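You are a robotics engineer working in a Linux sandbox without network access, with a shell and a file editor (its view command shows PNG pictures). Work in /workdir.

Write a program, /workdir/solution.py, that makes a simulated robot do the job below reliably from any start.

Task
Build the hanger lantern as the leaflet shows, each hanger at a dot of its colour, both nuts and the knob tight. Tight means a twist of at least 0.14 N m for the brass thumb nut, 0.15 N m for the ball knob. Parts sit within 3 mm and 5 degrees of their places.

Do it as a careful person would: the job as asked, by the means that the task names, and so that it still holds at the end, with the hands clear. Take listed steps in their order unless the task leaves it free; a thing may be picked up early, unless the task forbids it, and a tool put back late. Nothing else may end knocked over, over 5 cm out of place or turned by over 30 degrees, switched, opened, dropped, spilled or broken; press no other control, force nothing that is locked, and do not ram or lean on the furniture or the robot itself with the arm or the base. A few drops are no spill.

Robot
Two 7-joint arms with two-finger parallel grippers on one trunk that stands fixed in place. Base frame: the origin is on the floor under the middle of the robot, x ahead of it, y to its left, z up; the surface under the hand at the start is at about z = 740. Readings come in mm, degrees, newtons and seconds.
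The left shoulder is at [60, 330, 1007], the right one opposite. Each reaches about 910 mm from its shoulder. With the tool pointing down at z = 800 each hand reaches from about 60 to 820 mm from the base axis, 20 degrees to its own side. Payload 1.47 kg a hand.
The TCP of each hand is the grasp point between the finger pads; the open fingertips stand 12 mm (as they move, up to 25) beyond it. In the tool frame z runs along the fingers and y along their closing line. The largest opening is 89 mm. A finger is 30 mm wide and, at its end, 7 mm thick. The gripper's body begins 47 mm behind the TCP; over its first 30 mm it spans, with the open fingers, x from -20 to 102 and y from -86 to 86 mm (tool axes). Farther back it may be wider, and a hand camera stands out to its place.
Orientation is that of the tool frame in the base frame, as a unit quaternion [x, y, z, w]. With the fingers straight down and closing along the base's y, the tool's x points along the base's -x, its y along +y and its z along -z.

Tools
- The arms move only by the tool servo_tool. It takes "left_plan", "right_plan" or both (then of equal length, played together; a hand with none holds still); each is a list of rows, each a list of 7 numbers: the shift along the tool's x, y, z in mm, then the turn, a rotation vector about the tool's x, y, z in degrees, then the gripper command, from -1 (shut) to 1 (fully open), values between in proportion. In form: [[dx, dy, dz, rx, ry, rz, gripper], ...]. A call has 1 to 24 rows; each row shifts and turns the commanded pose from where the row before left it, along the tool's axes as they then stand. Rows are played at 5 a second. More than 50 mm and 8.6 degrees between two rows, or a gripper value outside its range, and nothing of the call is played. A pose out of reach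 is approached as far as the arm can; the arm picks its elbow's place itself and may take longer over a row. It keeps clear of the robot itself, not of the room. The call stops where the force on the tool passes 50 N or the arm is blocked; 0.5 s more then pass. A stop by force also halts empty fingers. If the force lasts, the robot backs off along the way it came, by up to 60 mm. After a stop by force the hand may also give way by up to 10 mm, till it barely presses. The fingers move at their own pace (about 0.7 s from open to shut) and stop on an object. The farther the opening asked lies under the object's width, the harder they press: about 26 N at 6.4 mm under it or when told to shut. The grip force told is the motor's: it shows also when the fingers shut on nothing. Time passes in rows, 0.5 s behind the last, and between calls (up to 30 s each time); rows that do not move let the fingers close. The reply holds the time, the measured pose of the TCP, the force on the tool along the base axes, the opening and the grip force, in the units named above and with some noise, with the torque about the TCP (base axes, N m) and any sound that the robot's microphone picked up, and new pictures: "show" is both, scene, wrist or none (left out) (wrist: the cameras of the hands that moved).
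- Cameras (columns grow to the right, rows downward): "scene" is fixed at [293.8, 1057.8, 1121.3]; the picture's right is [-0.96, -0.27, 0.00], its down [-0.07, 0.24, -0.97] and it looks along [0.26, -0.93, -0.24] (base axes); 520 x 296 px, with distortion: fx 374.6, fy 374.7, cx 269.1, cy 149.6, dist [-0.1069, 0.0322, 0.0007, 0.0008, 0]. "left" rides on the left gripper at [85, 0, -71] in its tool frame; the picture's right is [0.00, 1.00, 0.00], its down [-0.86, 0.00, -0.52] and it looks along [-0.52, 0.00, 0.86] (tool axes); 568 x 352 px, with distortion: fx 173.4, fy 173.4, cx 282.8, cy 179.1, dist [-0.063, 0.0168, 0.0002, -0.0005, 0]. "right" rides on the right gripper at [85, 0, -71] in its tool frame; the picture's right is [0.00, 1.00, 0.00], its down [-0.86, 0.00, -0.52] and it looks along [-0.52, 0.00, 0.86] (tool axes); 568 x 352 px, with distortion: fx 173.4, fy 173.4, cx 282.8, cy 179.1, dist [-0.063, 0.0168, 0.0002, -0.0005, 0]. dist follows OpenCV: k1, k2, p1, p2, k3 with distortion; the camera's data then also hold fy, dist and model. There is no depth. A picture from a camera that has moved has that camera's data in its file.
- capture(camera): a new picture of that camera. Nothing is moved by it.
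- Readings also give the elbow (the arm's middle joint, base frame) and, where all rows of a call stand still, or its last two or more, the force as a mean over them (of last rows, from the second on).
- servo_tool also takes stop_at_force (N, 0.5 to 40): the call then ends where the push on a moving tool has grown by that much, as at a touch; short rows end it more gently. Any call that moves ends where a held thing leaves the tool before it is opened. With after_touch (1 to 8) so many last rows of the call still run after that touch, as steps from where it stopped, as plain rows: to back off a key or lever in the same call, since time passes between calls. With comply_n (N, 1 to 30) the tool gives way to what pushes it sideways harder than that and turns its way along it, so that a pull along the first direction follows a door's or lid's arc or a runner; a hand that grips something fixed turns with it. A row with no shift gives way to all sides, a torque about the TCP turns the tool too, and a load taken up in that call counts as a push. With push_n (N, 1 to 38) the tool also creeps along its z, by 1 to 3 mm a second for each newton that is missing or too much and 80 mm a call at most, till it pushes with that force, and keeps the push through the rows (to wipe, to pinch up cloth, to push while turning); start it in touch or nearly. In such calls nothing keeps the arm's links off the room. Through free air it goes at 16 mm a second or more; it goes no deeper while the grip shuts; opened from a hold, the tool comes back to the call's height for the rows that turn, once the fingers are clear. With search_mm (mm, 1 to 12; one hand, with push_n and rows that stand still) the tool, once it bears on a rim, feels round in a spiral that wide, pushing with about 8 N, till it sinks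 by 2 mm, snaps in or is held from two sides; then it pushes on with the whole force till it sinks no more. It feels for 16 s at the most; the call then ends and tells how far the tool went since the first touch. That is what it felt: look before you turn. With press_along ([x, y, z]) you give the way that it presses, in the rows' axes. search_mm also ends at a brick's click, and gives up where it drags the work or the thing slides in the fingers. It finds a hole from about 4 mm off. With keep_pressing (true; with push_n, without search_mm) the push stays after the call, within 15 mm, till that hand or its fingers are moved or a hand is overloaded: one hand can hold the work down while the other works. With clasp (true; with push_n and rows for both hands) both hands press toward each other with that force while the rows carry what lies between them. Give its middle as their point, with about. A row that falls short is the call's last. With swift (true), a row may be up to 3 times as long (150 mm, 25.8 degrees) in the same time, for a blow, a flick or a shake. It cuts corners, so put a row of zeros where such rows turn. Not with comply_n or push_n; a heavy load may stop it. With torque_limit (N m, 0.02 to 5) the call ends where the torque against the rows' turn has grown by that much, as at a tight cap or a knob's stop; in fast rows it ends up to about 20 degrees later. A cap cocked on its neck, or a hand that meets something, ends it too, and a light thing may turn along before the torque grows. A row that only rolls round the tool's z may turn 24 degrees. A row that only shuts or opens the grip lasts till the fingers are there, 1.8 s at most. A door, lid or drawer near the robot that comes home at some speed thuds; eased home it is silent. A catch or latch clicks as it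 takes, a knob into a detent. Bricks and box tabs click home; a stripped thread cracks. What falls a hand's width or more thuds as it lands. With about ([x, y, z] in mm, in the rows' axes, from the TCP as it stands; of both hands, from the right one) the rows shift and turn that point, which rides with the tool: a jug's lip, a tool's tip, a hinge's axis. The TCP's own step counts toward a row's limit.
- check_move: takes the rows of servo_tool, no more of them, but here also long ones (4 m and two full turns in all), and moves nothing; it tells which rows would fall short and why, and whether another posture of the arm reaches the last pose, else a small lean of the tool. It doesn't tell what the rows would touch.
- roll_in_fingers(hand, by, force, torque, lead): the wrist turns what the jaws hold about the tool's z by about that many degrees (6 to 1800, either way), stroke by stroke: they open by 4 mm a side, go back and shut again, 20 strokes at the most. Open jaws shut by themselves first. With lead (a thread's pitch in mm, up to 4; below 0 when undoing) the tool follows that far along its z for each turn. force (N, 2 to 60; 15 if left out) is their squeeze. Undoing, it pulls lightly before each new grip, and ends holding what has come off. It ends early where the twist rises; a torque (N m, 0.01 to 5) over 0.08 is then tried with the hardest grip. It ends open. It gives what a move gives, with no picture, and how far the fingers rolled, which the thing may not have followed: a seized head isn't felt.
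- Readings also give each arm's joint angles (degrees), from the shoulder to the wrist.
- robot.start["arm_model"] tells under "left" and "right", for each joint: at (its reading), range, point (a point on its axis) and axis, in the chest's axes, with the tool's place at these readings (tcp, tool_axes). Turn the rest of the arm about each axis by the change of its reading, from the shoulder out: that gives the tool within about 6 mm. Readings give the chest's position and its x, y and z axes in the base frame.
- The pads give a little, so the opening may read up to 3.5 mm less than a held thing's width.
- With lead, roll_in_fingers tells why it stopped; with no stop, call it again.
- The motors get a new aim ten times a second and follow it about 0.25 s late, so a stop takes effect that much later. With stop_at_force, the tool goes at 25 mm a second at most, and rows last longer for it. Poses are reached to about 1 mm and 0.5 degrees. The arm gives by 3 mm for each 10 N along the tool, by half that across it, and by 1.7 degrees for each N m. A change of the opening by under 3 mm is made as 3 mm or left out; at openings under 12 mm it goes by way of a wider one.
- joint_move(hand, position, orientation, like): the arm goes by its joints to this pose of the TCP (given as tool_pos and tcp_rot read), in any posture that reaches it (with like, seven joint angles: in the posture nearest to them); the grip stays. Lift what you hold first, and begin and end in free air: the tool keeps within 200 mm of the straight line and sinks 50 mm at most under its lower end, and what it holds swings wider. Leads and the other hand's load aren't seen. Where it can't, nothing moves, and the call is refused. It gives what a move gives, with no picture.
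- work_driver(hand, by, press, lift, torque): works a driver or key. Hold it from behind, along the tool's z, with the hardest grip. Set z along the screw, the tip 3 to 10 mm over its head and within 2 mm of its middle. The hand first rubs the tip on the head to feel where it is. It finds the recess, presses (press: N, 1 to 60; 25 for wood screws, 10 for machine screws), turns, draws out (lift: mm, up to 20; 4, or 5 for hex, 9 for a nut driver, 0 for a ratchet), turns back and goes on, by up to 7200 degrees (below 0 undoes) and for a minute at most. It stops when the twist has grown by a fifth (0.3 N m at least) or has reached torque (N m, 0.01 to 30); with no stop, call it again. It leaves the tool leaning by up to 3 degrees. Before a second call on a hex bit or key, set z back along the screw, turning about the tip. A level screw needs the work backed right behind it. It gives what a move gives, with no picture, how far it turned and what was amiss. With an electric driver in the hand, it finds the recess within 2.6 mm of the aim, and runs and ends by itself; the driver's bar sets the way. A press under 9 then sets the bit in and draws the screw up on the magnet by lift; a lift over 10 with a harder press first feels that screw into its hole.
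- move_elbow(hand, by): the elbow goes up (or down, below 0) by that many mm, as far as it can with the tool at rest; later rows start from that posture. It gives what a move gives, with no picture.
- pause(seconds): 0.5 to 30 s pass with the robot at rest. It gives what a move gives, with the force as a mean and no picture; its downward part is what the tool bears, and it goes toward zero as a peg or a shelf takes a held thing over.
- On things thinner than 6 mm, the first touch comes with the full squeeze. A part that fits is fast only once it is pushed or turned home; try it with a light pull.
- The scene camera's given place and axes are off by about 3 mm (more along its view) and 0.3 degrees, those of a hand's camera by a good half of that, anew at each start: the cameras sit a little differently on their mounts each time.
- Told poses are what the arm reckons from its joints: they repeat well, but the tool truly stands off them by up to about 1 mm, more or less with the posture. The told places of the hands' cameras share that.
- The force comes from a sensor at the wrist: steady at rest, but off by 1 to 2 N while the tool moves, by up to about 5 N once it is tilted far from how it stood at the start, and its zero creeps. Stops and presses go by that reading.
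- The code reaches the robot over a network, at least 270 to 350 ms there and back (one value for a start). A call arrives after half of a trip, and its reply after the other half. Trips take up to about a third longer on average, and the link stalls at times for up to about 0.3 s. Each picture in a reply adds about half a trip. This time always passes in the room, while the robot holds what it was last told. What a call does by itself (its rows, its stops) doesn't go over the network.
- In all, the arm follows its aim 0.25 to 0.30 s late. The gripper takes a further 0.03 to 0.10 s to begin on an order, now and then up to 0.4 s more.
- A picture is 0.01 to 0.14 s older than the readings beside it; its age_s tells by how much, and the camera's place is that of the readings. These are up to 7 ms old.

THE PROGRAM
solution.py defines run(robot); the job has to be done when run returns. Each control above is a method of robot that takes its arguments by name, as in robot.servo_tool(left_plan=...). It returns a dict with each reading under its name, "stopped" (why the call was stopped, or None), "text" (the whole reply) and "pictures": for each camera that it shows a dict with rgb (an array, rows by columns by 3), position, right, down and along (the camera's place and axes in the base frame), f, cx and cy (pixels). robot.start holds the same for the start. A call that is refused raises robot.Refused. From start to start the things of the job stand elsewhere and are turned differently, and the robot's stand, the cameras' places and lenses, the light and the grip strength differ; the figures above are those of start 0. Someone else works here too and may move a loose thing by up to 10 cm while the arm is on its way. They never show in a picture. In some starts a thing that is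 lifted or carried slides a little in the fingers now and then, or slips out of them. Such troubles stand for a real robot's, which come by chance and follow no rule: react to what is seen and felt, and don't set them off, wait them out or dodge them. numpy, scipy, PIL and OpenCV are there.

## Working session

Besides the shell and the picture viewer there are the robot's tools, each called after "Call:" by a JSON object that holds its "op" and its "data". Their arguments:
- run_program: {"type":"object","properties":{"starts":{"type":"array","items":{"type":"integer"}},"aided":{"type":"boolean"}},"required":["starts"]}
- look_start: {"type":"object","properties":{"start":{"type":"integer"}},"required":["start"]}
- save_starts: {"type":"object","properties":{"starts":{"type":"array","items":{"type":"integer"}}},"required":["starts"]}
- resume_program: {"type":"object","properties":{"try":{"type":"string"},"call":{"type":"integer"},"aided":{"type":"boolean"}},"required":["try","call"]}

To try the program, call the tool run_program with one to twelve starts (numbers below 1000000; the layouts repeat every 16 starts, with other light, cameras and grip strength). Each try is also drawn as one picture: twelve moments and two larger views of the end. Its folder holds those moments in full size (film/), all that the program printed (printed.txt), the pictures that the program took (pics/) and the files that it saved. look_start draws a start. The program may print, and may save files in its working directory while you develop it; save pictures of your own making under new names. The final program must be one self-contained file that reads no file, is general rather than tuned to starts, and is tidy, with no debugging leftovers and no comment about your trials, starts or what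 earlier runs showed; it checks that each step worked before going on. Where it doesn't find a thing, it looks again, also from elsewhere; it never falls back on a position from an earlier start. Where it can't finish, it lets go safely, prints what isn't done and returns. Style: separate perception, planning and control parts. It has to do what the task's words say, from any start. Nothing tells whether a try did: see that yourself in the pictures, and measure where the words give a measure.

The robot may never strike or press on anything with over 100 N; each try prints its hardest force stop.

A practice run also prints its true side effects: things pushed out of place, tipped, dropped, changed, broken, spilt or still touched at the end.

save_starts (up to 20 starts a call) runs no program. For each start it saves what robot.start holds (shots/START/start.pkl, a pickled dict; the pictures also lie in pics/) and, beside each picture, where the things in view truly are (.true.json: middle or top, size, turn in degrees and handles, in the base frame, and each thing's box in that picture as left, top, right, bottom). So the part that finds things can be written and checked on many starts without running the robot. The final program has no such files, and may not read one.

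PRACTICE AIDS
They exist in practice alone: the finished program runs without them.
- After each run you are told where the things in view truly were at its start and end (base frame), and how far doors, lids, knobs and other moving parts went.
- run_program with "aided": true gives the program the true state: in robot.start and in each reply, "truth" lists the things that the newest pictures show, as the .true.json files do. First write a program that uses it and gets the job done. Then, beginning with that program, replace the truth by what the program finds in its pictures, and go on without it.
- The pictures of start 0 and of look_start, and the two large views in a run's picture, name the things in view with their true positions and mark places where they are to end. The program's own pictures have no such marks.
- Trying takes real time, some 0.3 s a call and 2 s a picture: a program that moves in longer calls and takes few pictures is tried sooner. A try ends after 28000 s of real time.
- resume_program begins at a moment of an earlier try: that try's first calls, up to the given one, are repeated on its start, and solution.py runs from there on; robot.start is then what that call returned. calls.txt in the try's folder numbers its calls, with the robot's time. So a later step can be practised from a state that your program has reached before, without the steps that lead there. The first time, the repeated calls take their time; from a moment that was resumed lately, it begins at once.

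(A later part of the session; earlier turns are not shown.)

```bash
cd /workdir && cat syn.py exp/trace.py sm.sh lg.sh
```

```text
"synthetic benches: job,loose=synth(layout); fill(job,kind) fits all of a kind"
from rp import *
NAMES={'candle':CANDLES,'sleeve':SLEEVES,'bead':BEADS,'disc':DISCS,'nut':NUTS,'lid':LIDS,'knob':KNOBS}
KNOB_AT={}
def synth(s):
    j=ck('029_start39',27);b=j.bench;bx,by=base(s);b.site=b.lantern=upright([bx,by,749.3]);b.play=upright(0*Z);b.pieces=[];b.slots=[];seen=set()
    for x in (-151.5,-11.5):
        for k in range(4):
            p=upright(b.site@[x,-224-55*k,4]);b.slots.append(p);b.pieces.append(Piece(HANGER_KINDS[k%2],p,sure=True))
    for t in truth(s):
        for n,kind in NAMES.items():
            if n in t['name'] and all(p.kind is not kind or np.linalg.norm(p.pose.p[:2]-t['centre'][:2])>15 for p in b.pieces):
                p=upright([*t['centre'][:2],t['foot_top_z'][0]],0)
                if kind is BEADS and t['tilt']>45: p=lying(t['yaw'],10.5,8)+V(*t['centre'][:2],740.3)
                if kind is DISCS: p=upright([*t['centre'][:2],757.3],t['yaw']+90)
                b.pieces.append(Piece(kind,p,sure=True))
    if not b.loose(KNOBS):
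        n=[p.pose.p for p in b.loose(NUTS)];b.pieces.append(Piece(KNOBS,upright(b.site@[32,200,0]),sure=True))
    for h in j.hands: h.planner.stay(h.planner.home);h.q=h.planner.home.q;h.pose=h.aim=h.planner.home.way[0]
    return j
def put(j,piece,seat=None):
    b=j.bench;piece.seat=seat or b.free_seats(piece.kind)[0];piece.pose=b.place_of(piece.kind,piece.seat);piece.tight=bool(piece.kind.torque)
def fill(j,*kinds):
    for k in kinds:
        for p in j.bench.loose(k): put(j,p)
def nearest(j,kind): return min(j.bench.loose(kind),key=lambda p:np.linalg.norm(p.pose.p-j.bench.site.p))
def at_hangers(s,done):
    j=synth(s);fill(j,CANDLES,SLEEVES,BEADS,DISCS,NUTS)
    for i in range(done): put(j,nearest(j,HANGER_KINDS[i//4]))
    return j
def desc(t): return f'az{azimuth_of(np.cross(Z, t.R[:, 1])):.0f} l{np.degrees(np.arccos(-t.R[2, 2])):.0f}'


# ---------------------------------------------------------------- dev wrapper
import sys, pickle, time, traceback, os
np.set_printoptions(precision=1, suppress=True, linewidth=220)
G = globals()
def names():
    d = {id(v): k for k, v in G.items() if isinstance(v, (type, Kind, Look, Shape, Solid)) and not k.startswith('_')}
    d.update({id(s): ('SOCKETS', i) for i, s in enumerate(SOCKETS)})
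    return d
class Proxy:
    def __init__(s, robot): s.r, s.n, s.t, s.start, s.Refused, s.truth, s.last = robot, 0, 0, robot.start, robot.Refused, [], None
    def __getattr__(s, k):
        def f(**kw):
            try: r = getattr(s.r, k)(**kw)
            except s.Refused as e:
                print('  REFUSED', k, str(e)[:300]); raise
            s.n += 1; s.t = r.get('t', s.t); s.truth = r.get('truth', s.truth)
            if k != 'capture':
                s.last = r
                ex = [l for l in r['text'].split('\n') if not l.startswith(('t:', 'left_', 'right_', 'chest', 'left joints', 'right joints')) and "row's line" not in l and not l.startswith('truth')]
                if ex: print('  TEXT', s.n, *[e[:220] for e in ex])
            return r
        return f
class Pk(pickle.Pickler):
    def persistent_id(s, o): return 'ROBOT' if isinstance(o, Proxy) else s.nm.get(id(o))
class Un(pickle.Unpickler):
    def persistent_load(s, k): return RB if k == 'ROBOT' else G[k[0]][k[1]] if isinstance(k, tuple) else G[k]
def save(job, name):
    with open(name, 'wb') as f:
        p = Pk(f); p.nm = names(); p.dump((RB.n, job))
def ps(p): return f'{p.p} y{p.yaw:.1f} t{p.tilt:.1f}' if p else None
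def at(): return f'#{RB.n} {RB.t:.0f}s'
def tell(*nm, near=None):
    for t in RB.truth:
        if any(n in t['name'] for n in nm) and (near is None or np.linalg.norm(np.array(t['centre'][:2]) - near[:2]) < 60):
            print('       truth', t['name'], t['centre'], t['yaw'], t['tilt'], t['foot_top_z'])
def hook(owner, name, after=None, before=None):
    f = G[name] if owner is None else getattr(owner, name)
    def g(*a, **k):
        b = before(*a, **k) if before else None
        t = time.process_time(); r = f(*a, **k)
        if after: after(r, b, time.process_time() - t, *a, **k)
        return r
    if owner is None: G[name] = g
    else: setattr(owner, name, g)
def hs(h): return f'{h.side[0]} p{h.pose.p} e{h.pose.p - h.aim.p} F{h.force} Tz{h.torque[2]:.2f} gap{h.gap}'
hook(Hand, '_swing', lambda r, b, t, h, q, *a: print('  ', at(), 'jm', hs(h), 'q', h.q.round().astype(int).tolist()))
hook(Hand, 'play', lambda r, b, t, h, st, **k: print('  ', at(), f'{"TOUCH" if r else "play"}{len(st)}', hs(h)))
hook(Hand, 'look', lambda r, b, t, h: print('  ', at(), 'look', h.side, 'off', r.tool.p - b.p), lambda h: h.aim)
def d_hold(r, b, t, view, kind, hold, others):
    r, slid = r
    if slid: print('     SLID')
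    print('     hold', r.p, 'd', (r.p - hold.p).round(1), 'rot', rotvec(r.R @ hold.R.T), f'sup {support([view], kind.shape, view.tool @ r, others):.2f} world', ps(view.tool @ r))
    tell(kind.name, near=(view.tool @ r).p)
hook(None, 'track_hold', d_hold)
def d_lant(r, b, t, views, bench, held=(), turns=(0,)):
    print('     lantern', ps(r[0]), 'top', r[0] @ (240 * Z), 'play', r[1].p[:2], f'{r[1].yaw:.1f} sup {support(views, BASE, r[0], bench.things([BASE]) + list(held)):.2f}',
          *[f'{support(views, p.kind.shape, r[0] @ r[1] @ p.seat, bench.things([p]) + list(held)):.2f}' for p in bench.fitted(DISCS, LIDS)])
    if len(turns) > 1: tell('base')
hook(None, 'track_lantern', d_lant)
hook(None, 'dot_paints', lambda r, *a: print('  DOTS', r[:2]))
hook(None, 'calibrate', lambda r, b, t, *a: print('  CAL', r[0].seat.p, rotvec(r[0].seat.R).round(2).tolist(), ps(r[1])))
hook(None, 'search', lambda r, b, t, views, look, middle, span, count=1, others=(), allowed=None: print('  SEARCH', look.paint, len(look.lies), len(views), middle, span, f'{t:.1f}s', *[f'\n      {s:.2f} {ps(p)}' for s, p in r]))
hook(None, 'search_fallen_hanger', lambda r, b, t, views, *a: print('  FALLEN', len(views), f'{t:.1f}s', *[f'{s:.2f} {ps(p)} mid {p @ [37.5, 0, 125]}' for s, p in r]))
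hook(Scout, 'inspect', before=lambda s, p, *a: print(' -', at(), 'inspect', p.kind.name, ps(p.pose), p.stray), after=lambda r, b, t, s, p, *a: p.stray and tell(p.kind.name))
def d_meas(r, b, t, s, views, piece, *a):
    if not views: return print("     measure: no views")
    print('     measure', piece.kind.name, ps(r), 'd', r and r.p - piece.pose.p, f'like {likeness(views, piece.kind.look, r or piece.pose, s.bench.things([piece])):.2f}'); tell(piece.kind.name, near=piece.pose.p)
hook(Scout, 'measure', d_meas)
def desc(t): return f'az{azimuth_of(np.cross(Z, t.R[:, 1])):.0f} l{np.degrees(np.arctan2(t.R[2, 0], -t.R[2, 2])):.0f}'
hook(None, 'first_plan', lambda r, b, t, o: print('  PLAN', r[0].side, desc(r[1].way[1]), f'c{r[1].cost:.0f}', r[1].q.round().astype(int).tolist(), f'{t:.1f}s'))
hook(Job, 'sink', lambda r, b, t, *a: print(f'     HEIGHT {r:.1f}'))
hook(Hand, 'stroke', lambda r, b, t, h, st, *a, **k: print(f'     stroke {r} {wrap(st.yaw - h.pose.yaw):.0f} Tz{h.torque[2]:.2f} grip', RB.last[h.side + '_finger_force']))
hook(Job, 'team_for', lambda r, b, t, *a: print('  TEAM', r[0].side, desc(r[1].way[1]), r[1].aim[1], f'c{r[1].cost:.0f} hold', desc(r[3].way[1]), f'c{r[3].cost:.0f} {t:.1f}s'))
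for nm in ('add', 'tighten', 'turn_lantern', 'take', 'bring', 'lower', 'confirm', 'put_back', 'stand_up'):
    hook(Job, nm, before=lambda j, *a, nm=nm: print('==' if nm in ('add', 'tighten') else ' -', at(), nm, *[x.name if isinstance(x, Kind) else x.kind.name if isinstance(x, Piece) else round(x) for x in a if isinstance(x, (Kind, Piece, float))]))
real_run, real_advance, real_survey, real_init = run, Job.advance, Job.survey, Job.__init__
def advance(job):
    save(job, f'ck_{RB.n}.pkl')
    if STOP and STOP(job): raise KeyboardInterrupt
    return real_advance(job)
Job.advance = advance
def run(robot):
    global RB
    RB = Proxy(robot); out = sys.stdout; sys.stdout = open('log.txt', 'w', buffering=1); t0 = time.time()
    if RESUME.endswith('pkl'):
        print('START KEYS', list(robot.start)[:4], robot.start.get('t'))
        n, old = Un(open(RESUME, 'rb')).load(); RB.n = n
        def init(job, robot):
            job.surveyed = True; job.__dict__.update(old.__dict__)
            if 'unseen' in job.bench.__dict__: del job.bench.unseen; job.bench.base_seen=True; job.bench.in_hand=[]
            if 'racks' in job.bench.__dict__:
                job.bench.slots=[r.pose@RACK.pose.inv for r in job.bench.racks];job.scout.hands=job.hands;job.left.partner,job.right.partner=job.right,job.left
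                for p in job.bench.loose(*HANGER_KINDS): p.sure=True
            job.bench.__dict__.setdefault("snags", []); job.bench.setbacks = 0
            for h in job.hands:
                h.planner.chance = np.random.default_rng(0)
                if f'{h.side}_tool_pos' in robot.start: h._read(robot.start)
                if not isinstance(h.planner.home, Plan): h.planner = Planner(h.planner.arm, job.bench)
        Job.__init__ = init
    try: real_run(RB)
    except KeyboardInterrupt: print('dev stop')
    except Exception: print(traceback.format_exc())
    print('END', at(), f'real {time.time() - t0:.0f}')
    sys.stdout = out
    print(*[l[:200] for l in open('log.txt').read().split('\n') if l[:1] not in ' =' or l.startswith('  File')][-8:], sep='\n')
#!/bin/bash
# sm.sh run : one-line events
grep -v "^   #\|lantern \[\|SEARCH\|^      0\|hold \[\|HEIGHT\|measure\| take \|inspect\|heard\|CAL\|DOTS\|^==\|stroke" runs/$1/log.txt | awk '/truth/ && /hanger/ && !/\] -?0.0 [01] /{print; next} /truth/ && !/hanger/ && !/ 0 \[/ {print; next} !/truth/{print}' | sed 's/  */ /g;s/Trying again, as/T:/' | cut -c1-130 | uniq
#!/bin/bash
# lg.sh run [from-call] [to-call] : compact log
awk -v a=${2:-0} -v b=${3:-99999} '{if (match($0,/#[0-9]+/)) n=substr($0,RSTART+1,RLENGTH-1)+0; if (n>=a && n<=b) print}' runs/$1/log.txt | sed 's/  */ /g; s/\[ /[/g' | cut -c1-210
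```

```bash
cd /workdir && cat src/50_plan.py
```

```text
def steps_between(start, goal, shift, turn):
    angle = np.linalg.norm(rotvec(start.R.T @ goal.R))
    return int(max(1, np.ceil(np.linalg.norm(goal.p - start.p) / shift), np.ceil(angle / turn)))


def nearest_on(poses, tool):
    """The pose on the lines from pose to pose that is nearest to the tool."""
    line = [start.toward(goal, share) for start, goal in zip(poses, poses[1:]) for share in np.linspace(0, 1, 11)]
    return min(line, key=lambda pose: np.linalg.norm(pose.p - tool.p) + np.linalg.norm(pose.R - tool.R) * 30)


def backed(tool, distance):
    return tool - distance * tool.R[:, 2]


def stop_before(place, hold, stop):
    """The tool's pose with the held part so far behind, to the right of and over its place."""
    tool = place @ hold.inv
    right = unit(flat(tool.R[:, 1]))
    return tool + np.array([-np.cross(Z, right), right, Z]).T @ stop


def swept(tool, angle, about, axis=Z):
    """The tool's poses as it turns about an axis."""
    return [tool.turned(rot(axis, share * angle), about) for share in (1 / 3, 2 / 3, 1)]


def carries(hanger, hold, gate):
    """Ways for a hanger just lifted from its rack: round the corner into the aisle beside it, and along to the gate."""
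    place, middle = hanger.inv @ (gate @ hold).p, upright(37.5 * X)
    sense = np.sign(place[1])
    for side in (-1, 1):
        for straight, deep in ((25, 30), (35, 20), (45, 10)):
            start, end = upright(side * straight * X), upright(side * np.array([70, -sense * deep, 0]), -90 * sense)
            poses = [middle @ start.toward(end, share) @ middle.inv for share in (0, 1 / 3, 2 / 3, 1)]
            poses.append(poses[-1] + (place[1] - poses[-1].p[1] - 15 * sense) * Y)
            yield [hanger @ pose @ hold.inv for pose in (upright(0 * Z), *poses)]


@dataclass(frozen=True, eq=False)
class Plan:
    """A way of the tool from pose to pose, what it is for, and the joint angles and opening at its first pose."""

    way: list
    aim: object = None
    cost: float = 0.0
    q: np.ndarray = None
    opening: float = 0.0


class Planner:
    """Chooses ways and postures for one arm that keep clear of what is on the bench."""

    JOINT_ROOM, WORK_GAP, TIGHT_GAP, TRANSIT_GAP, EASY = 3.0, 1.2, 6.0, 15.0, 14.0
    FLIP, LADEN_FLIP = 1.0, 10.0           # what it costs to turn the wrist over on the way to a plan
    SPARE_SPOTS = ((-145, 0, 0), (-130, 120, 0), (-30, 165, 0), (70, 170, 0), (-100, 220, 0), (20, 260, 0))
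    SPARE_BEDS = ((-125, 200, 0), (-135, 130, 15), (-140, 130, 35), (-140, 120, 60), (-150, 40, 90), (-150, -45, 90),
                  (40, 200, 0))

    def __init__(self, arm, bench):
        self.arm, self.bench = arm, bench
        inward = -10 * np.sign(arm.shoulder[1])
        rest = Pose(arm.shoulder + 330 * heading(inward) + 125 * Z, lean(inward, 10))
        self.home = Plan([rest], q=arm.postures(rest.p, rest.R)[0][0])
        self.chance = np.random.default_rng(0)

    def stay(self, plan):
        """Tells the bench that the arm stays where the plan ends while the other one works."""
        girth = self.arm.GIRTH
        links = [drum(girth, z - girth, z + girth, at=(x, y)) for x, y, z in self.arm.links(self.end_of(plan))]
        self.bench.parked[self.arm] = links + [solid.at(plan.way[-1]) for solid in gripper(plan.opening)]

    def end_of(self, plan):
        return self.arm.inverse(plan.way[-1].p, plan.way[-1].R, plan.q)[0]

    def gaps(self, q, bodies, solids):
        """For each posture and solid, how near the arm or one of the bodies that ride on the tool comes."""
        places, axes = self.arm.forward(q)[:2]
        links = self.arm.links(q)
        middles = places[:, None] + np.array([body.pose.p for body in bodies]) @ axes.swapaxes(1, 2)
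        sizes = np.array([np.linalg.norm(body.half) for body in bodies])
        skins = [body.skin(np.clip(body.half.max() / 4.2, 5, 12)) for body in bodies]
        gaps = np.empty((len(q), len(solids)))
        for gap, solid in zip(gaps.T, solids):
            gap[:] = np.minimum(solid.distance(links).min(1) - self.arm.GIRTH, 2 * self.TRANSIT_GAP)
            for body, skin, near in zip(bodies, skins, (solid.distance(middles) - sizes < self.TRANSIT_GAP).T):
                if not near.any():
                    continue
                if body.round and solid.round and 3 * solid.half[0] < body.half[0]:
                    distances = body.distance((solid.skin(6) - places[near, None]) @ axes[near])
                else:
                    distances = solid.distance(places[near, None] + skin @ axes[near].swapaxes(1, 2))
                gap[near] = np.minimum(gap[near], distances.min(1))
        return gaps

    def follow(self, ways):
        """Joint angles along the ways, in each posture that reaches; whose way each is; and each sample's leg."""
        poses, legs = [[way[0] for way in ways]], [0]
        for leg in range(1, len(ways[0])):
            count = max(steps_between(way[leg - 1], way[leg], 14, 8) for way in ways)
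            poses += [[way[leg - 1].toward(way[leg], (i + 1) / count) for way in ways] for i in range(count)]
            legs += [leg] * count
        places, axes = (np.array([[getattr(pose, part) for pose in row] for row in poses]) for part in "pR")
        q, reached = self.arm.postures(places[0], axes[0])
        track, whose = q[reached][None], np.nonzero(reached)[0]
        for place, facing in zip(places[1:], axes[1:]):
            if len(whose):
                q, reached = self.arm.inverse(place[whose], facing[whose], track[-1], rounds=6)
                track, whose = np.concatenate([track, q[None]])[:, reached], whose[reached]
        return track, whose, np.array(legs)

    def rank(self, plans, near, opening, but=(), load=(), laden=0, margin=WORK_GAP):
        """Those of the plans that the arm can follow clear of things, the easiest first.

        The load has to be clear as well, up to the pose that is numbered by laden. After setbacks, chance has a say,
        so that what has failed is not tried over and over.
        """
        if not plans:
            return []
        track, whose, legs = self.follow([plan.way for plan in plans])
        room = self.arm.room(track).min(0, initial=25)
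        strain = 0.3 * (25 - room) + 0.015 * np.abs(track[0] - near).sum(-1) + 0.03 * np.abs(track[..., 4]).max(0)
        strain += (self.LADEN_FLIP if load else self.FLIP) * (track[0, :, 5] * near[5] < 0)
        best = list({whose[i]: i for i in np.argsort(-strain) if room[i] > self.JOINT_ROOM}.values())
        if not best:
            return []
        solids = self.bench.obstacles(self.arm, but)
        gaps = np.hstack([self.gaps(part[:, best].reshape(-1, 7), bodies, solids).reshape(len(part), len(best), -1).min(0)
                          for part, bodies in ((track, gripper(opening)), (track[legs <= laden], load)) if bodies])
        costs = strain[best] + (np.maximum(9 - gaps, 0) ** 2).sum(-1) / 10
        costs += 3 * max(self.bench.setbacks - 1, 0) * self.chance.uniform(-1, 1, len(best))
        return sorted([replace(plans[whose[i]], cost=plans[whose[i]].cost + cost, q=track[0, i], opening=opening)
                       for i, cost, gap in zip(best, costs, gaps.min(-1)) if gap >= margin], key=lambda plan: plan.cost)

    def route(self, start, goal, opening, load):
        """The postures to pass through by joint moves from the start to the goal, or None."""
        bodies, solids = gripper(opening) + load, self.bench.obstacles(self.arm)
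        ends, end_gaps = self.arm.forward(np.array([start, goal]))[0], self.gaps(np.array([start, goal]), bodies, solids)
        end_gaps = np.minimum(end_gaps, np.maximum(end_gaps.min(-1, keepdims=True), self.WORK_GAP))

        def clear(gap, q):
            away = np.linalg.norm(self.arm.forward(q)[0][:, None] - ends, axis=-1, keepdims=True)
            needed = np.minimum(gap, (end_gaps - 1.5 + 0.2 * np.maximum(away - 30, 0)).min(1))
            return (self.gaps(q, bodies, solids) >= needed).all(-1)

        usual = [self.home.q, *self.withdrawn(start), *self.withdrawn(goal)]
        path = self.shortest([start, goal, *usual], partial(clear, self.TRANSIT_GAP))
        if not path and load:
            explored = self.explore(start, goal, partial(clear, self.TIGHT_GAP + 3))
            path = self.shortest([start, goal, *explored], partial(clear, self.TIGHT_GAP))
        return [q for a, b in zip(path, path[1:]) for q in self.split(a, b)] if path else None

    @staticmethod
    def shortest(nodes, clear):
        """The quickest chain of clear joint moves from the first of the postures to the second; empty if none is."""
        nodes = np.array(nodes)
        effort = (np.abs(nodes[:, None] - nodes)[..., :6].max(-1) + 25) * (1 - np.eye(len(nodes)))

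        def free(a, b):
            q = np.linspace(a, b, int(np.abs(b - a).max() / 1.2) + 2)
            return clear(q[::7]).all() and clear(q).all()

        queue, done = [(0.0, 0.0, [0])], set()
        while queue:
            _, spent, path = heapq.heappop(queue)
            if path[-1] not in done and (len(path) == 1 or free(*nodes[path[-2:]])):
                if path[-1] == 1:
                    return list(nodes[path])
                done.add(path[-1])
                for node, total in enumerate(spent + effort[path[-1]]):
                    heapq.heappush(queue, (total + effort[node, 1], total, path + [node]))
        return []

    def explore(self, start, goal, clear, rounds=60, shoots=16, samples=12):
        """Postures on some way from the start to the goal: a tree of short moves grows from each till they meet."""
        chance, sweep = np.random.default_rng(0), np.array([1, 1, 1, 0.8, 0.5, 0.5, 0.3])
        trees = [[start]], [[goal]]
        for turn in range(rounds):
            tree, other = trees[turn % 2], trees[1 - turn % 2]
            tips, marks = (np.array([branch[-1] for branch in branches]) for branches in (tree, other))
            facing = np.argsort(np.linalg.norm((marks[:, None] - tips) * sweep, axis=-1).min(1))[:4]
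            roots = tips[(len(tips) * chance.uniform(size=shoots) ** 0.5).astype(int)]
            tools, axes = self.arm.forward(roots)[:2]
            turns = Rotation.from_rotvec(chance.normal(0, 20, (shoots, 3)), degrees=True).as_matrix()
            places = tools + chance.normal((0, 0, 40), 60, (shoots, 3))
            aims = np.concatenate([marks[facing], self.arm.inverse(places, turns @ axes, roots, rounds=4)[0]])
            parents = np.linalg.norm((aims[:, None] - tips) * sweep, axis=-1).argmin(1)
            moves = aims - tips[parents]
            shares = np.minimum(1.3 * samples / (np.abs(moves * sweep).max(-1) + 1e-9), 1)
            q = np.linspace(tips[parents], tips[parents] + shares[:, None] * moves, samples + 1, axis=1)[:, 1:]
            good = clear(q.reshape(-1, 7)).reshape(-1, samples) & (self.arm.room(q) > self.JOINT_ROOM)
            for shoot, (parent, length) in enumerate(zip(parents, good.cumprod(1).sum(1))):
                if shoot < len(facing) and length == samples and shares[shoot] == 1:
                    return tree[parent][1:] + other[facing[shoot]][1:]
                if length > 2:
                    tree.append(tree[parent] + [q[shoot, length - 1]])
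        return []

    def split(self, start, goal):
        """A joint move in pieces, none of which bows out or sags much."""
        places = self.arm.forward(np.linspace(start, goal, 15))[0]
        bow = np.linalg.norm(places - np.linspace(places[0], places[-1], 15), axis=-1).max()
        if bow < 140 and places[:, 2].min() > places[[0, -1], 2].min() - 30:
            return [goal]
        return self.split(start, (start + goal) / 2) + self.split((start + goal) / 2, goal)

    def withdrawn(self, q):
        """Postures like this one that are higher, nearer to the shoulder or farther from the lantern."""
        tool = self.arm.pose(q)
        inward, outward = unit(flat(self.arm.shoulder - tool.p)), unit(flat(tool.p - self.bench.lantern.p))
        places = np.array([tool.p + up * Z + back * inward + out * outward for up, back, out in (
            (40, 0, 0), (110, 0, 0), (10, 70, 0), (60, 70, 0), (130, 70, 0), (60, 170, 0), (200, 30, 0), (220, 160, 0),
            (320, 90, 0), (10, 0, 60), (120, 0, 80), (260, 40, 90))])
        found, reached = self.arm.inverse(places, tool.R[None], np.tile(q, (len(places), 1)))
        return found[reached & (self.arm.room(found) > self.JOINT_ROOM)]

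    def looks(self, point, rays, distance, near, opening, but=()):
        """Poses from which the camera sees the point along one of the rays, above the picture's middle."""
        plans, screens = [], [solid for solid in self.bench.things(but) if solid.distance(point) > 5]
        for ray in rays:
            eye = point - distance * ray
            if not hidden(eye, point[None], screens, 3)[0]:
                plans += [Plan([Pose(eye, pointing(ray) @ rot(Z, roll) @ rot(X, -12)) @ MOUNT.inv], ray)
                          for roll in range(0, 360, 20)]
        return self.rank(plans, near, opening, margin=self.TRANSIT_GAP)

    def picking(self, piece, seat):
        """Ways to take the piece in a grip with which it can also be set in its seat, or stood up if it has fallen.

        Their aim is the piece's pose and the tool's pose in that frame.
        """
        kind, found = piece.kind, []
        manners = product([0], kind.leans) if piece.standing else product((0, 2.5), kind.low_leans)
        for order, (shallow, tilt) in enumerate(manners):
            plans = [Plan([backed(frame @ grip, kind.clear), frame @ grip, frame @ grip + LIFT * Z], (frame, grip))
                     for frame, grip in piece.grips(tilt, shallow)]
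            for pick in self.rank(plans, self.home.q, kind.width + OPEN_BY, but=[piece])[:4]:
                frame, grip = pick.aim
                onward = (self.standing(piece, grip.inv, pick.q) if piece.fallen
                          else self.placing(piece, frame + LIFT * Z, grip.inv, seat, pick.q))
                found += [replace(pick, cost=pick.cost + place.cost + 2 * order) for place in onward[:1]]
            if any(plan.cost < self.EASY + 4 * order for plan in found):
                break
        return sorted(found, key=lambda plan: plan.cost)

    def standing(self, piece, hold, near, margin=WORK_GAP):
        """Ways to stand up a held piece that had fallen: a hanger in a rack, anything else on the board or table.

        One that was upside down is only laid on its side. Their aim is the piece's pose once it touches down.
        """
        kind, bench = piece.kind, self.bench
        if kind in HANGER_KINDS:
            by_end = (hold.inv @ (fingertip(kind.width) * Z))[2] > kind.floor - 10
            tools = [slot @ hold.inv for slot in bench.free_slots() if by_end]
            return self.setting(piece, hold, tools, kind.entry + 4, near, margin)
        tilt = np.degrees(np.arctan2(hold.R[0, 2], -hold.R[2, 2]))
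        tilt -= 90 * np.sign(tilt) * piece.upside_down
        height = -lowest(kind.load(hold) + gripper(kind.width)[:8], Pose(0 * Z, lean(0, tilt)))
        spots = [bench.under(flat(piece.heart) + bench.site.p[2] * Z), *bench.site @ self.SPARE_SPOTS]
        tools = [Pose(spot + height * Z, lean(yaw, tilt)) for spot in spots for yaw in range(0, 360, 30)]
        return self.setting(piece, hold, tools, 4, near, margin)

    def fetching(self, piece):
        """Ways to take a fallen hanger by a limb, only to shift it. Their aim is as for picking."""
        found = []
        for tilt in (0, 20, 35, 48, 60) if piece.fallen and piece.kind in HANGER_KINDS else ():
            plans = [Plan([backed(tool, piece.kind.clear), tool, tool + LIFT * Z], (piece.pose, piece.pose.inv @ tool))
                     for tool in piece.rough_grips(tilt)]
            for pick in self.rank(plans, self.home.q, piece.kind.slimmest + OPEN_BY, margin=0.5)[:8]:
                onward = self.shifting(piece, pick.aim[1].inv, pick.q)
                found += [replace(pick, cost=pick.cost + bed.cost + 0.1 * tilt) for bed in onward[:1]]
        return sorted(found, key=lambda plan: plan.cost)

    def shifting(self, piece, hold, near, margin=WORK_GAP):
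        """Ways to lay a held hanger, tilted as it was found, on a free part of the board. Their aim is its pose there."""
        tools, site = [], self.bench.site
        for (x, y, yaw), end in product(self.SPARE_BEDS if piece.kind in HANGER_KINDS else (), (0, 180)):
            axes = rot(Z, site.yaw + yaw + end - azimuth_of(piece.pose.R[:, 2])) @ piece.pose.R
            bed = Pose(site @ [x, y, 0] - axes @ HANGER_SPINE.mean(0), axes)
            tools.append(bed @ hold.inv + (site.p[2] - lowest(HANGER.solids, bed)) * Z)
        return self.setting(piece, hold, tools, 12, near, margin)

    def setting(self, piece, hold, tools, clear_above, near, margin):
        """Ways to bring the held piece down to one of these poses of the tool, clear of things till so far above it."""
        kind = piece.kind
        plans = [Plan([tool + LIFT * Z, tool + clear_above * Z, tool + 2 * Z, backed(tool, kind.clear)], tool @ hold)
                 for tool in tools]
        return self.rank(plans, near, kind.width + kind.release, but=[piece], load=kind.load(hold), laden=1, margin=margin)

    def placing(self, piece, lifted, hold, seat, near, margin=WORK_GAP):
        """Ways to bring the held piece to its seat and leave it there.

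        Their aim is the seat, turned as it is to be met, the turn that starts a threaded piece, and the poses
        that lead a hanger from its rack to the lantern.
        """
        kind, plans = piece.kind, []
        for turn in kind.turns:
            turned = seat @ upright(0 * Z, turn)
            place = self.bench.place_of(kind, turned)
            way_in = [stop_before(place, hold, stop) for stop in kind.stops]
            landed = stop_before(place, hold, (0, 0, kind.rest))
            lead_ins = list(carries(lifted, hold, way_in[0])) if kind in HANGER_KINDS else [[]]
            for twist in (96, 40) if kind.torque else (0,):
                twisting = swept(landed, -twist, place.p)
                way = [*way_in, landed, *twisting, backed(twisting[-1], kind.clear)]
                plans += [Plan(lead_in + way, (turned, twist, lead_in), 4.0 * (twist == 40)) for lead_in in lead_ins]
        opening = kind.width + kind.release - 2 * kind.shy
        return self.rank(plans, near, opening, [piece], kind.load(hold), laden=len(lead_ins[0]) + 1, margin=margin)

    def screwing(self, piece, tilt, angle, near):
        """Ways for clockwise strokes on a nut or knob. Their aim is the grip, as it is once that is home, and the angle."""
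        kind, plans = piece.kind, []
        for side in ALL_ROUND:
            grip = kind.grip(side, tilt)
            tool = grip + piece.pose.p
            plans.append(Plan([backed(tool, kind.clear - 10), tool, *swept(tool, -angle, piece.pose.p)], (grip, angle)))
        return self.rank(plans, near, kind.width + kind.release, but=[piece])

    def turning(self, angle, tilt, near):
        """Ways to turn the lantern with open fingers that push on both nuts. The tool tilts away from the shoulder."""
        lantern, sense, plans = self.bench.lantern, np.sign(angle), []
        inward = unit(flat(self.arm.shoulder - lantern.p))
        slope = rot(np.cross(Z, inward), tilt)
        tip = lantern @ ((DISC_SEAT + DISC_TOP + 3 + 0.85 * tilt) * Z)
        for side in (0, 180):
            axes = slope @ lean(lantern.yaw + side - sense * (SPANNER_TRAIL + SPANNER_SLACK), 0)
            tool = Pose(tip - fingertip(SPANNER_GAP) * axes[:, 2], axes)
            turning = swept(tool, angle + sense * SPANNER_SLACK, tip, slope @ Z)
            eased = swept(turning[-1], -sense * 6, tip, slope @ Z)[-1]
            plans.append(Plan([backed(tool, 36), tool, *turning, eased, backed(eased, 36), backed(eased, 64) + 30 * inward]))
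        return self.rank(plans, near, SPANNER_GAP, but=[BASE, *self.bench.fitted(NUTS)])

    def pressing(self, near):
        """Ways to bring the shut fingers just over the base's rim, between two sockets, to hold it down."""
        plans = []
        for side in range(0, 360, 45):
            for tilt in (45, 60, 75):
                axes = lean(side + 180, tilt)
                tip = 77 * heading(side) + (BASE_TOP + 7) * Z + PAD * axes[:, 0]
                tool = self.bench.lantern @ Pose(tip - fingertip(0) * axes[:, 2], axes)
                plans.append(Plan([backed(tool, 60), tool]))
        return self.rank(plans, near, 0.0)
```

```bash
cd /workdir && cat src/60_hand.py src/42_bench.py
```

```text
# ======================================================================================================
# Control
# ======================================================================================================

class Hand:
    """Moves one arm and its fingers. Its aim is the commanded pose, its pose the measured one.

    Its hold is the held part's pose in the tool frame as last seen; the known hold is what each new look starts from.
    """

    ROWS, ROW_TURN, ROW_ROLL = 24, 8.4, 24.0
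    STOP_WORDS = ("row's line", "the torque grew")

    def __init__(self, robot, side, bench):
        self.robot, self.side = robot, side
        self.planner = Planner(Kinematics(robot.start, side), bench)
        self.lens, self.partner, self.piece = Lens(), None, None
        self.hold = self.known_hold = self.gripped = None
        self._read(robot.start)
        self.aim, self.opening = self.pose, self.gap
        self.planner.stay(Plan([self.pose], q=self.q, opening=self.gap))

    def _read(self, reply):
        place, facing, self.q, self.force, self.torque = (
            np.array(reply[f"{self.side}_{name}"], float)
            for name in ("tool_pos", "tcp_rot", "joint angles", "force", "torque"))
        self.pose, self.gap = Pose(place, Rotation.from_quat(facing).as_matrix()), reply[f"{self.side}_finger_gap"]

    def _check_grip(self):
        if self.piece and self.gap < self.gripped - 4:
            piece, self.piece = self.piece, None
            piece.pose = self.pose @ self.hold
            raise Slipped(f"the {piece.kind.name} slipped out of the fingers")

    @property
    def posture(self):
        return self.planner.arm.inverse(self.pose.p, self.pose.R, self.q)[0]

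    @property
    def load(self):
        return self.piece.kind.load(self.hold) if self.piece else []

    def look(self):
        view = View(self.robot.capture(camera=self.side)["pictures"][self.side], self.lens, MOUNT, self.gap)
        if np.linalg.norm(view.tool.p - self.aim.p) > 1.6:
            self.aim = view.tool
        return view

    def play(self, steps, **manner):
        """Passes through pairs of a pose and an opening. Tells whether a stop that the manner asks for ended it."""
        for start in range(0, len(steps), self.ROWS):
            aims, rows = [self.aim], []
            for pose, self.opening in steps[start:start + self.ROWS]:
                step = aims[-1].inv @ pose
                shift, turn = step.p.round(1), rotvec(step.R).round(1)
                aims.append(aims[-1] @ Pose(shift, rot(turn, 1)))
                rows.append([*shift.tolist(), *turn.tolist(), float(2 * self.opening / FULLY_OPEN - 1)])
            try:
                reply = self.robot.servo_tool(**{f"{self.side}_plan": rows}, **manner)
            except self.robot.Refused as refusal:
                raise Trouble(f"a move of the {self.side} arm was refused ({refusal})") from refusal
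            self._read(reply)
            touched, stalled = (bool(reply["stopped"]) and words in reply["text"] for words in self.STOP_WORDS)
            astray = reply["stopped"] or "out of reach" in reply["text"]
            self.aim = nearest_on(aims, self.pose) if touched else self.pose if astray else aims[-1]
            self._check_grip()
            if touched or stalled:
                return True
            if reply["stopped"]:
                raise Trouble(f"the {self.side} arm did not get through ({reply['stopped']})")
            if astray:
                raise OutOfReach(f"the {self.side} arm does not reach far enough")
        return False

    def go(self, *poses, pace=30.0, **manner):
        """Moves in straight lines, at so many mm a row."""
        steps = []
        for start, goal in zip((self.aim, *poses), poses):
            count = steps_between(start, goal, pace, self.ROW_TURN)
            steps += [(start.toward(goal, (i + 1) / count), self.opening) for i in range(count)]
        return self.play(steps, **manner)

    def creep(self, goal, slack=0.0):
        """Moves slowly, and backs off if it touches anything before it is within the slack of the goal."""
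        start = self.aim
        if self.go(goal, pace=5, stop_at_force=5):
            if np.linalg.norm(self.pose.p - goal.p) > slack:
                self.go(start, pace=10)
                raise Trouble(f"the {self.side} hand touched something on its way")
            self.go(self.aim + Z)

    def leave(self, *poses):
        """Moves away from the work, as far as the arm reaches."""
        with suppress(OutOfReach):
            self.go(*poses, pace=10)

    def feel(self, pose):
        """Moves toward the pose till it touches lightly."""
        return self.go(pose, pace=2, stop_at_force=3)

    def fingers(self, opening):
        if opening != self.opening:
            self.play([(self.aim, opening)])

    def shape_fingers(self, opening):
        """Sets the opening of the empty fingers, and makes sure that they stay empty."""
        self.fingers(opening)
        if self.gap > opening + 3:
            self.fingers(min(self.gap + OPEN_BY, FULLY_OPEN))
            self.leave(backed(self.aim, 30))
            raise Trouble(f"something was between the fingers of the {self.side} hand")

    def bear_down(self, force):
        """Finds what is just under the fingertips, and keeps pressing on it till the hand is moved."""
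        if not self.feel(self.aim - 14 * Z):
            raise Trouble(f"the {self.side} hand finds nothing to hold down")
        self.play([(self.aim, self.opening)] * 8, push_n=force, keep_pressing=True, press_along=(-self.aim.R[2]).tolist())
        self.aim = self.pose

    def route(self, plan):
        """The postures on the way to a plan's first pose, or None if there is no free way."""
        if np.linalg.norm(plan.way[0].p - self.pose.p) < 8 and np.abs(plan.q - self.posture).max() < 25:
            return []
        return self.planner.route(self.posture, plan.q, self.gap if self.piece else plan.opening, self.load)

    def travel(self, plan):
        """Goes to a plan's first pose by joint moves, clear of what is on the bench."""
        route = self.route(plan)
        if route is None:
            raise Trouble(f"there is no free way for the {self.side} arm")
        if not self.piece:
            self.shape_fingers(plan.opening)
        for q in route:
            self._swing(q)
        if not route:
            self.go(plan.way[0])

    def park(self):
        home = self.planner.home
        if np.linalg.norm(self.pose.p - home.way[0].p) > 5:
            self.travel(home)
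        self.planner.stay(home)

    def alone(self):
        """This hand, once the other one is out of its way."""
        self.partner.park()
        return self

    def _swing(self, q, halvings=2):
        goal = self.planner.arm.pose(q)
        try:
            reply = self.robot.joint_move(hand=self.side, position=goal.p.tolist(), like=q.tolist(),
                                          orientation=Rotation.from_matrix(goal.R).as_quat().tolist())
        except self.robot.Refused as refusal:
            if not halvings:
                raise Trouble(f"the {self.side} arm cannot get there ({refusal})") from refusal
            self._swing((self.q + q) / 2, halvings - 1)
            return self._swing(q, halvings - 1)
        self._read(reply)
        self.aim = self.pose if reply["stopped"] else goal
        self._check_grip()
        if reply["stopped"]:
            raise Trouble(f"the {self.side} arm did not get through ({reply['stopped']})")

    def screw(self, angle, about, **manner):
        """Turns what the fingers hold clockwise about an upright axis, following the thread."""
        return self.play([(pose, 0.0) for pose in self._arc(angle, about, PITCH)], **manner)

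    def stroke(self, start, about, opening, angle, **manner):
        """Takes a new grip at the start and screws on by the angle. Tells whether a torque limit ended it."""
        turned = (start.yaw - self.aim.yaw + 60) % 360 - 60
        self.play([(pose, opening) for pose in (self.aim, *self._arc(-turned, about, 0.0), start)] + [(start, 0.0)])
        stalled = self.screw(angle, about, **manner)
        if stalled:
            self.fingers(opening)
            self.aim = self.pose
        return stalled

    def _arc(self, angle, about, lead):
        rolling = self.aim.R[2, 2] < -0.9999
        parts = np.linspace(0, angle, 1 + int(np.ceil(abs(angle) / (self.ROW_ROLL if rolling else self.ROW_TURN))))[1:]
        if rolling:
            return [self.aim @ upright(lead * part / 360 * Z, part) for part in parts]
        return [self.aim.turned(rot(Z, -part), about) - lead * part / 360 * Z for part in parts]


def feasible(offers):
    """From pairs of a hand and its plans, each hand with each of its best plans that it has a free way to."""
    return ((hand, plan) for hand, plans in offers for plan in plans[:4] if hand.route(plan) is not None)


def first_plan(offers):
    for hand, plan in feasible(offers):
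        return hand, plan
    raise Trouble("no arm reaches there clear of other things")


@dataclass(eq=False)
class Piece:
    """One part. Once it is fitted it has a seat, which is a pose in the lantern's frame."""

    kind: Kind
    pose: Pose
    sure: bool = False                    # whether its pose is known well enough to reach for it
    stray: bool = False                   # whether it has been lost, and so may rest in any way
    fallen: bool = False                  # whether it has to be stood up before it can be fitted
    seat: Pose = None
    tight: bool = False

    @property
    def solids(self):
        return [solid.at(self.pose) for solid in self.kind.shape.solids]

    @property
    def heart(self):
        return self.pose @ (HANGER_SPINE if self.kind in HANGER_KINDS else self.kind.look.spots).mean(0)

    @property
    def look(self):
        return FALLEN_LOOKS.get(self.kind.look, self.kind.look) if self.fallen else self.kind.look

    @property
    def standing(self):
        return self.pose.tilt < 45 and not self.fallen

    @property
    def upside_down(self):
        return self.pose.tilt > 112

    def grips(self, tilt, shallow):
        """Pairs of its pose, with either end up if it doesn't stand, and the tool's pose in that frame."""
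        kind = self.kind
        if self.standing:
            return [(self.pose, kind.grip(side, tilt, ahead)) for side in kind.sides for ahead in kind.aheads]
        grips = []
        for end in [self.pose] + [kind.reversed(self.pose)] * bool(kind.reversible):
            end, frames, depth = self._hanger_frames(end) if kind in HANGER_KINDS else self._round_frames(end)
            for axes, side, way in product(frames, (0, 180), (1, -1)):
                under = Pose(end @ (kind.waist * Z) - (kind.floor + depth - shallow) * axes[:, 2], axes)
                grip = end.inv @ under @ kind.grip(side, way * tilt)
                if kind in HANGER_KINDS:
                    corners = grip @ [(x, 0, fingertip(kind.width)) for x in (-PAD, PAD)]
                    grip += max(kind.floor - 1.5 - corners[:, 2].min(), 0) * Z
                grips.append((end, grip))
        return [(end, grip) for end, grip in grips if grip.R[2, 2] < 0.01 or self.upside_down]

    def rough_grips(self, tilt):
        """The tool's poses across the limbs of a fallen hanger, from above and leaning along them."""
        limbs = [(point, way) for point, way in carried(HANGER_LIMBS, self.pose) if abs(way[2]) < 0.7]
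        leans = [(point, lean(azimuth_of(way) + side, sense * tilt))
                 for (point, way), side, sense in product(limbs, (0, 180), (1, -1) if tilt else (1,))]
        return [Pose(point - 2.6 * Z + (PAD * np.sign(axes[2, 0]) * axes[:, 0]) - fingertip(8) * axes[:, 2], axes)
                for point, axes in leans]

    def _round_frames(self, end):
        """The pose, axes with y along the closing line, and how far under its waist the fingertips go."""
        height = (end @ (self.kind.waist * Z))[2] - lowest(self.kind.shape.solids, end)
        yaws = range(0, 180, 15) if end.tilt > 170 else [azimuth_of(end.R[:, 2])]
        return end, [rot(Z, yaw) for yaw in yaws], min(height - 2, 0.35 * self.kind.width)

    def _hanger_frames(self, end):
        """The same for a hanger. One that lies nearly flat is taken level, and rights itself between the pads."""
        roll = np.degrees(np.arctan(end.R[2, 0] / (end.R[2, 1] + 1e-9)))
        if abs(roll) < 20 and end.tilt > 45:
            end = end @ upright(0 * Z, -roll)
        across_edges = [end.R @ rot(X, way) @ rot(Z, 90) for way in (90, -90)]
        across_faces = [end.R @ rot(Y, way) for way in (90, -90)]
        return end, [axes for axes in across_edges + across_faces if axes[2, 2] > -0.3], 2.8


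class Bench:
    """What is known of where things are."""

    def __init__(self, site):
        self.site = self.lantern = site
        self.play = upright(0 * Z)
        self.pieces, self.slots, self.parked, self.dots = [], [], {}, {}
        self.base_seen, self.in_hand = False, []
        self.snags, self.setbacks = [], 0

    def loose(self, *kinds):
        return [piece for piece in self.pieces if not piece.seat and piece.kind in kinds]

    def fitted(self, *kinds):
        return [piece for piece in self.pieces if piece.seat and piece.kind in kinds]

    def lacking(self, kind):
        return kind.count - sum(piece.kind is kind for piece in self.pieces + self.in_hand)

    def astray(self, kind):
        return self.lacking(kind) or any(piece.stray and not piece.sure for piece in self.loose(kind))

    def unseen(self):
        """Where things may stand that are not known yet, or no longer."""
        if not self.base_seen:
            return [WHOLE_AREA]
        return [area for area, kinds in ((PARTS_AREA, (CANDLES, SLEEVES)), (RACKS_AREA, HANGER_KINDS))
                if any(map(self.astray, kinds))]

    def floors(self):
        """The solids on whose level tops a part may come to rest."""
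        roofs = [piece.kind.shape.bulk[0].at(piece.pose) for piece in self.fitted(DISCS, LIDS)]
        return [TABLE.at(self.site), BOARD.at(self.site), BASE.bulk[0].at(self.lantern), *roofs[-1:]]

    def under(self, point):
        """Where something that falls from the point lands."""
        tops = [floor.top for floor in self.floors() if floor.overhang(point) < 0 and floor.top < point[2] + 5]
        return flat(point) + max(tops, default=self.site.p[2]) * Z

    def on_table(self, point):
        return TABLE.at(self.site).overhang(point) < 0

    def bears(self, point):
        """Whether the point is on a floor's top, and not well inside the next higher one."""
        near = [(floor.top - point[2], floor.overhang(point)) for floor in self.floors()]
        return (any(abs(rise) < 1 and out < 0 for rise, out in near)
                and not any(1 < rise < 40 and out < -8 for rise, out in near))

    def shunned(self, piece):
        """Whether it has twice come to nothing to go for something at this place."""
        return piece.kind.small and sum(np.linalg.norm(piece.heart - snag) < 12 for snag in self.snags) > 1

    def lose(self, piece):
        """Notes that the piece is no longer where it was, but perhaps somewhere under that place."""
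        piece.pose = upright(self.under(piece.pose.p), piece.pose.yaw)
        piece.seat, piece.sure, piece.stray = None, False, True

    def stray(self, kind, pose):
        """A piece for a part that was lost and is seen at this pose."""
        pose = kind.reversed(pose) if kind.reversible and pose.tilt > 90 else pose
        if kind in HANGER_KINDS:
            fallen = pose.tilt > 6 or all(np.linalg.norm(pose.p - slot.p) > 8 for slot in self.slots)
        else:
            fallen = pose.tilt > 45 and kind is not BEADS
        return Piece(kind, pose, stray=True, fallen=fallen)

    def free_slots(self):
        return [slot for slot in self.slots
                if all(np.linalg.norm(piece.pose.p - slot.p) > 20 or piece.fallen for piece in self.loose(*HANGER_KINDS))]

    def place_of(self, kind, seat):
        """Where a seat is. What rides on the disc or leans in its slots shares the disc's play."""
        low, high, slot = self.lantern @ seat, self.lantern @ self.play @ seat, DISC_SEAT * Z
        if kind in HANGER_KINDS:
            return low.turned(rot(np.cross(Z, high @ slot - low @ slot) / DISC_SEAT, np.degrees(1)), low.p)
        return high if kind in (DISCS, LIDS, KNOBS) else low

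    def free_seats(self, kind):
        taken = [piece.seat.p for piece in self.fitted(kind)]
        seats = [seat for seat in kind.seats if not any(np.allclose(seat.p, place) for place in taken)]
        return [seat for seat in seats if kind not in HANGER_KINDS or self.dots[seat] == kind.look.paint]

    def set_lantern(self, lantern, play):
        self.lantern, self.play = lantern, play
        for piece in self.pieces:
            if piece.seat:
                piece.pose = self.place_of(piece.kind, piece.seat)

    def built(self, but=()):
        fitted = [solid for piece in self.pieces if piece.seat and piece not in but for solid in piece.solids]
        return fitted + [solid.at(self.lantern) for solid in BASE.solids if BASE not in but]

    def around(self, but=()):
        loose = [solid for piece in self.pieces if not piece.seat and piece not in but for solid in piece.solids]
        racks = [RACK.at(slot) for slot in self.slots if RACK not in but]
        return loose + racks + [solid.at(self.site) for solid in JIG + RAILS]

    def things(self, but=()):
        return self.built(but) + self.around(but)

    def obstacles(self, arm, but=()):
        """All that is in an arm's way, with the other arm where it rests."""
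        room = [solid.at(self.site) for solid in (TABLE, BOARD, LEAFLET, SHELVES, *self.unseen())]
        return self.things(but) + room + sum((body for other, body in self.parked.items() if other is not arm), [])
```

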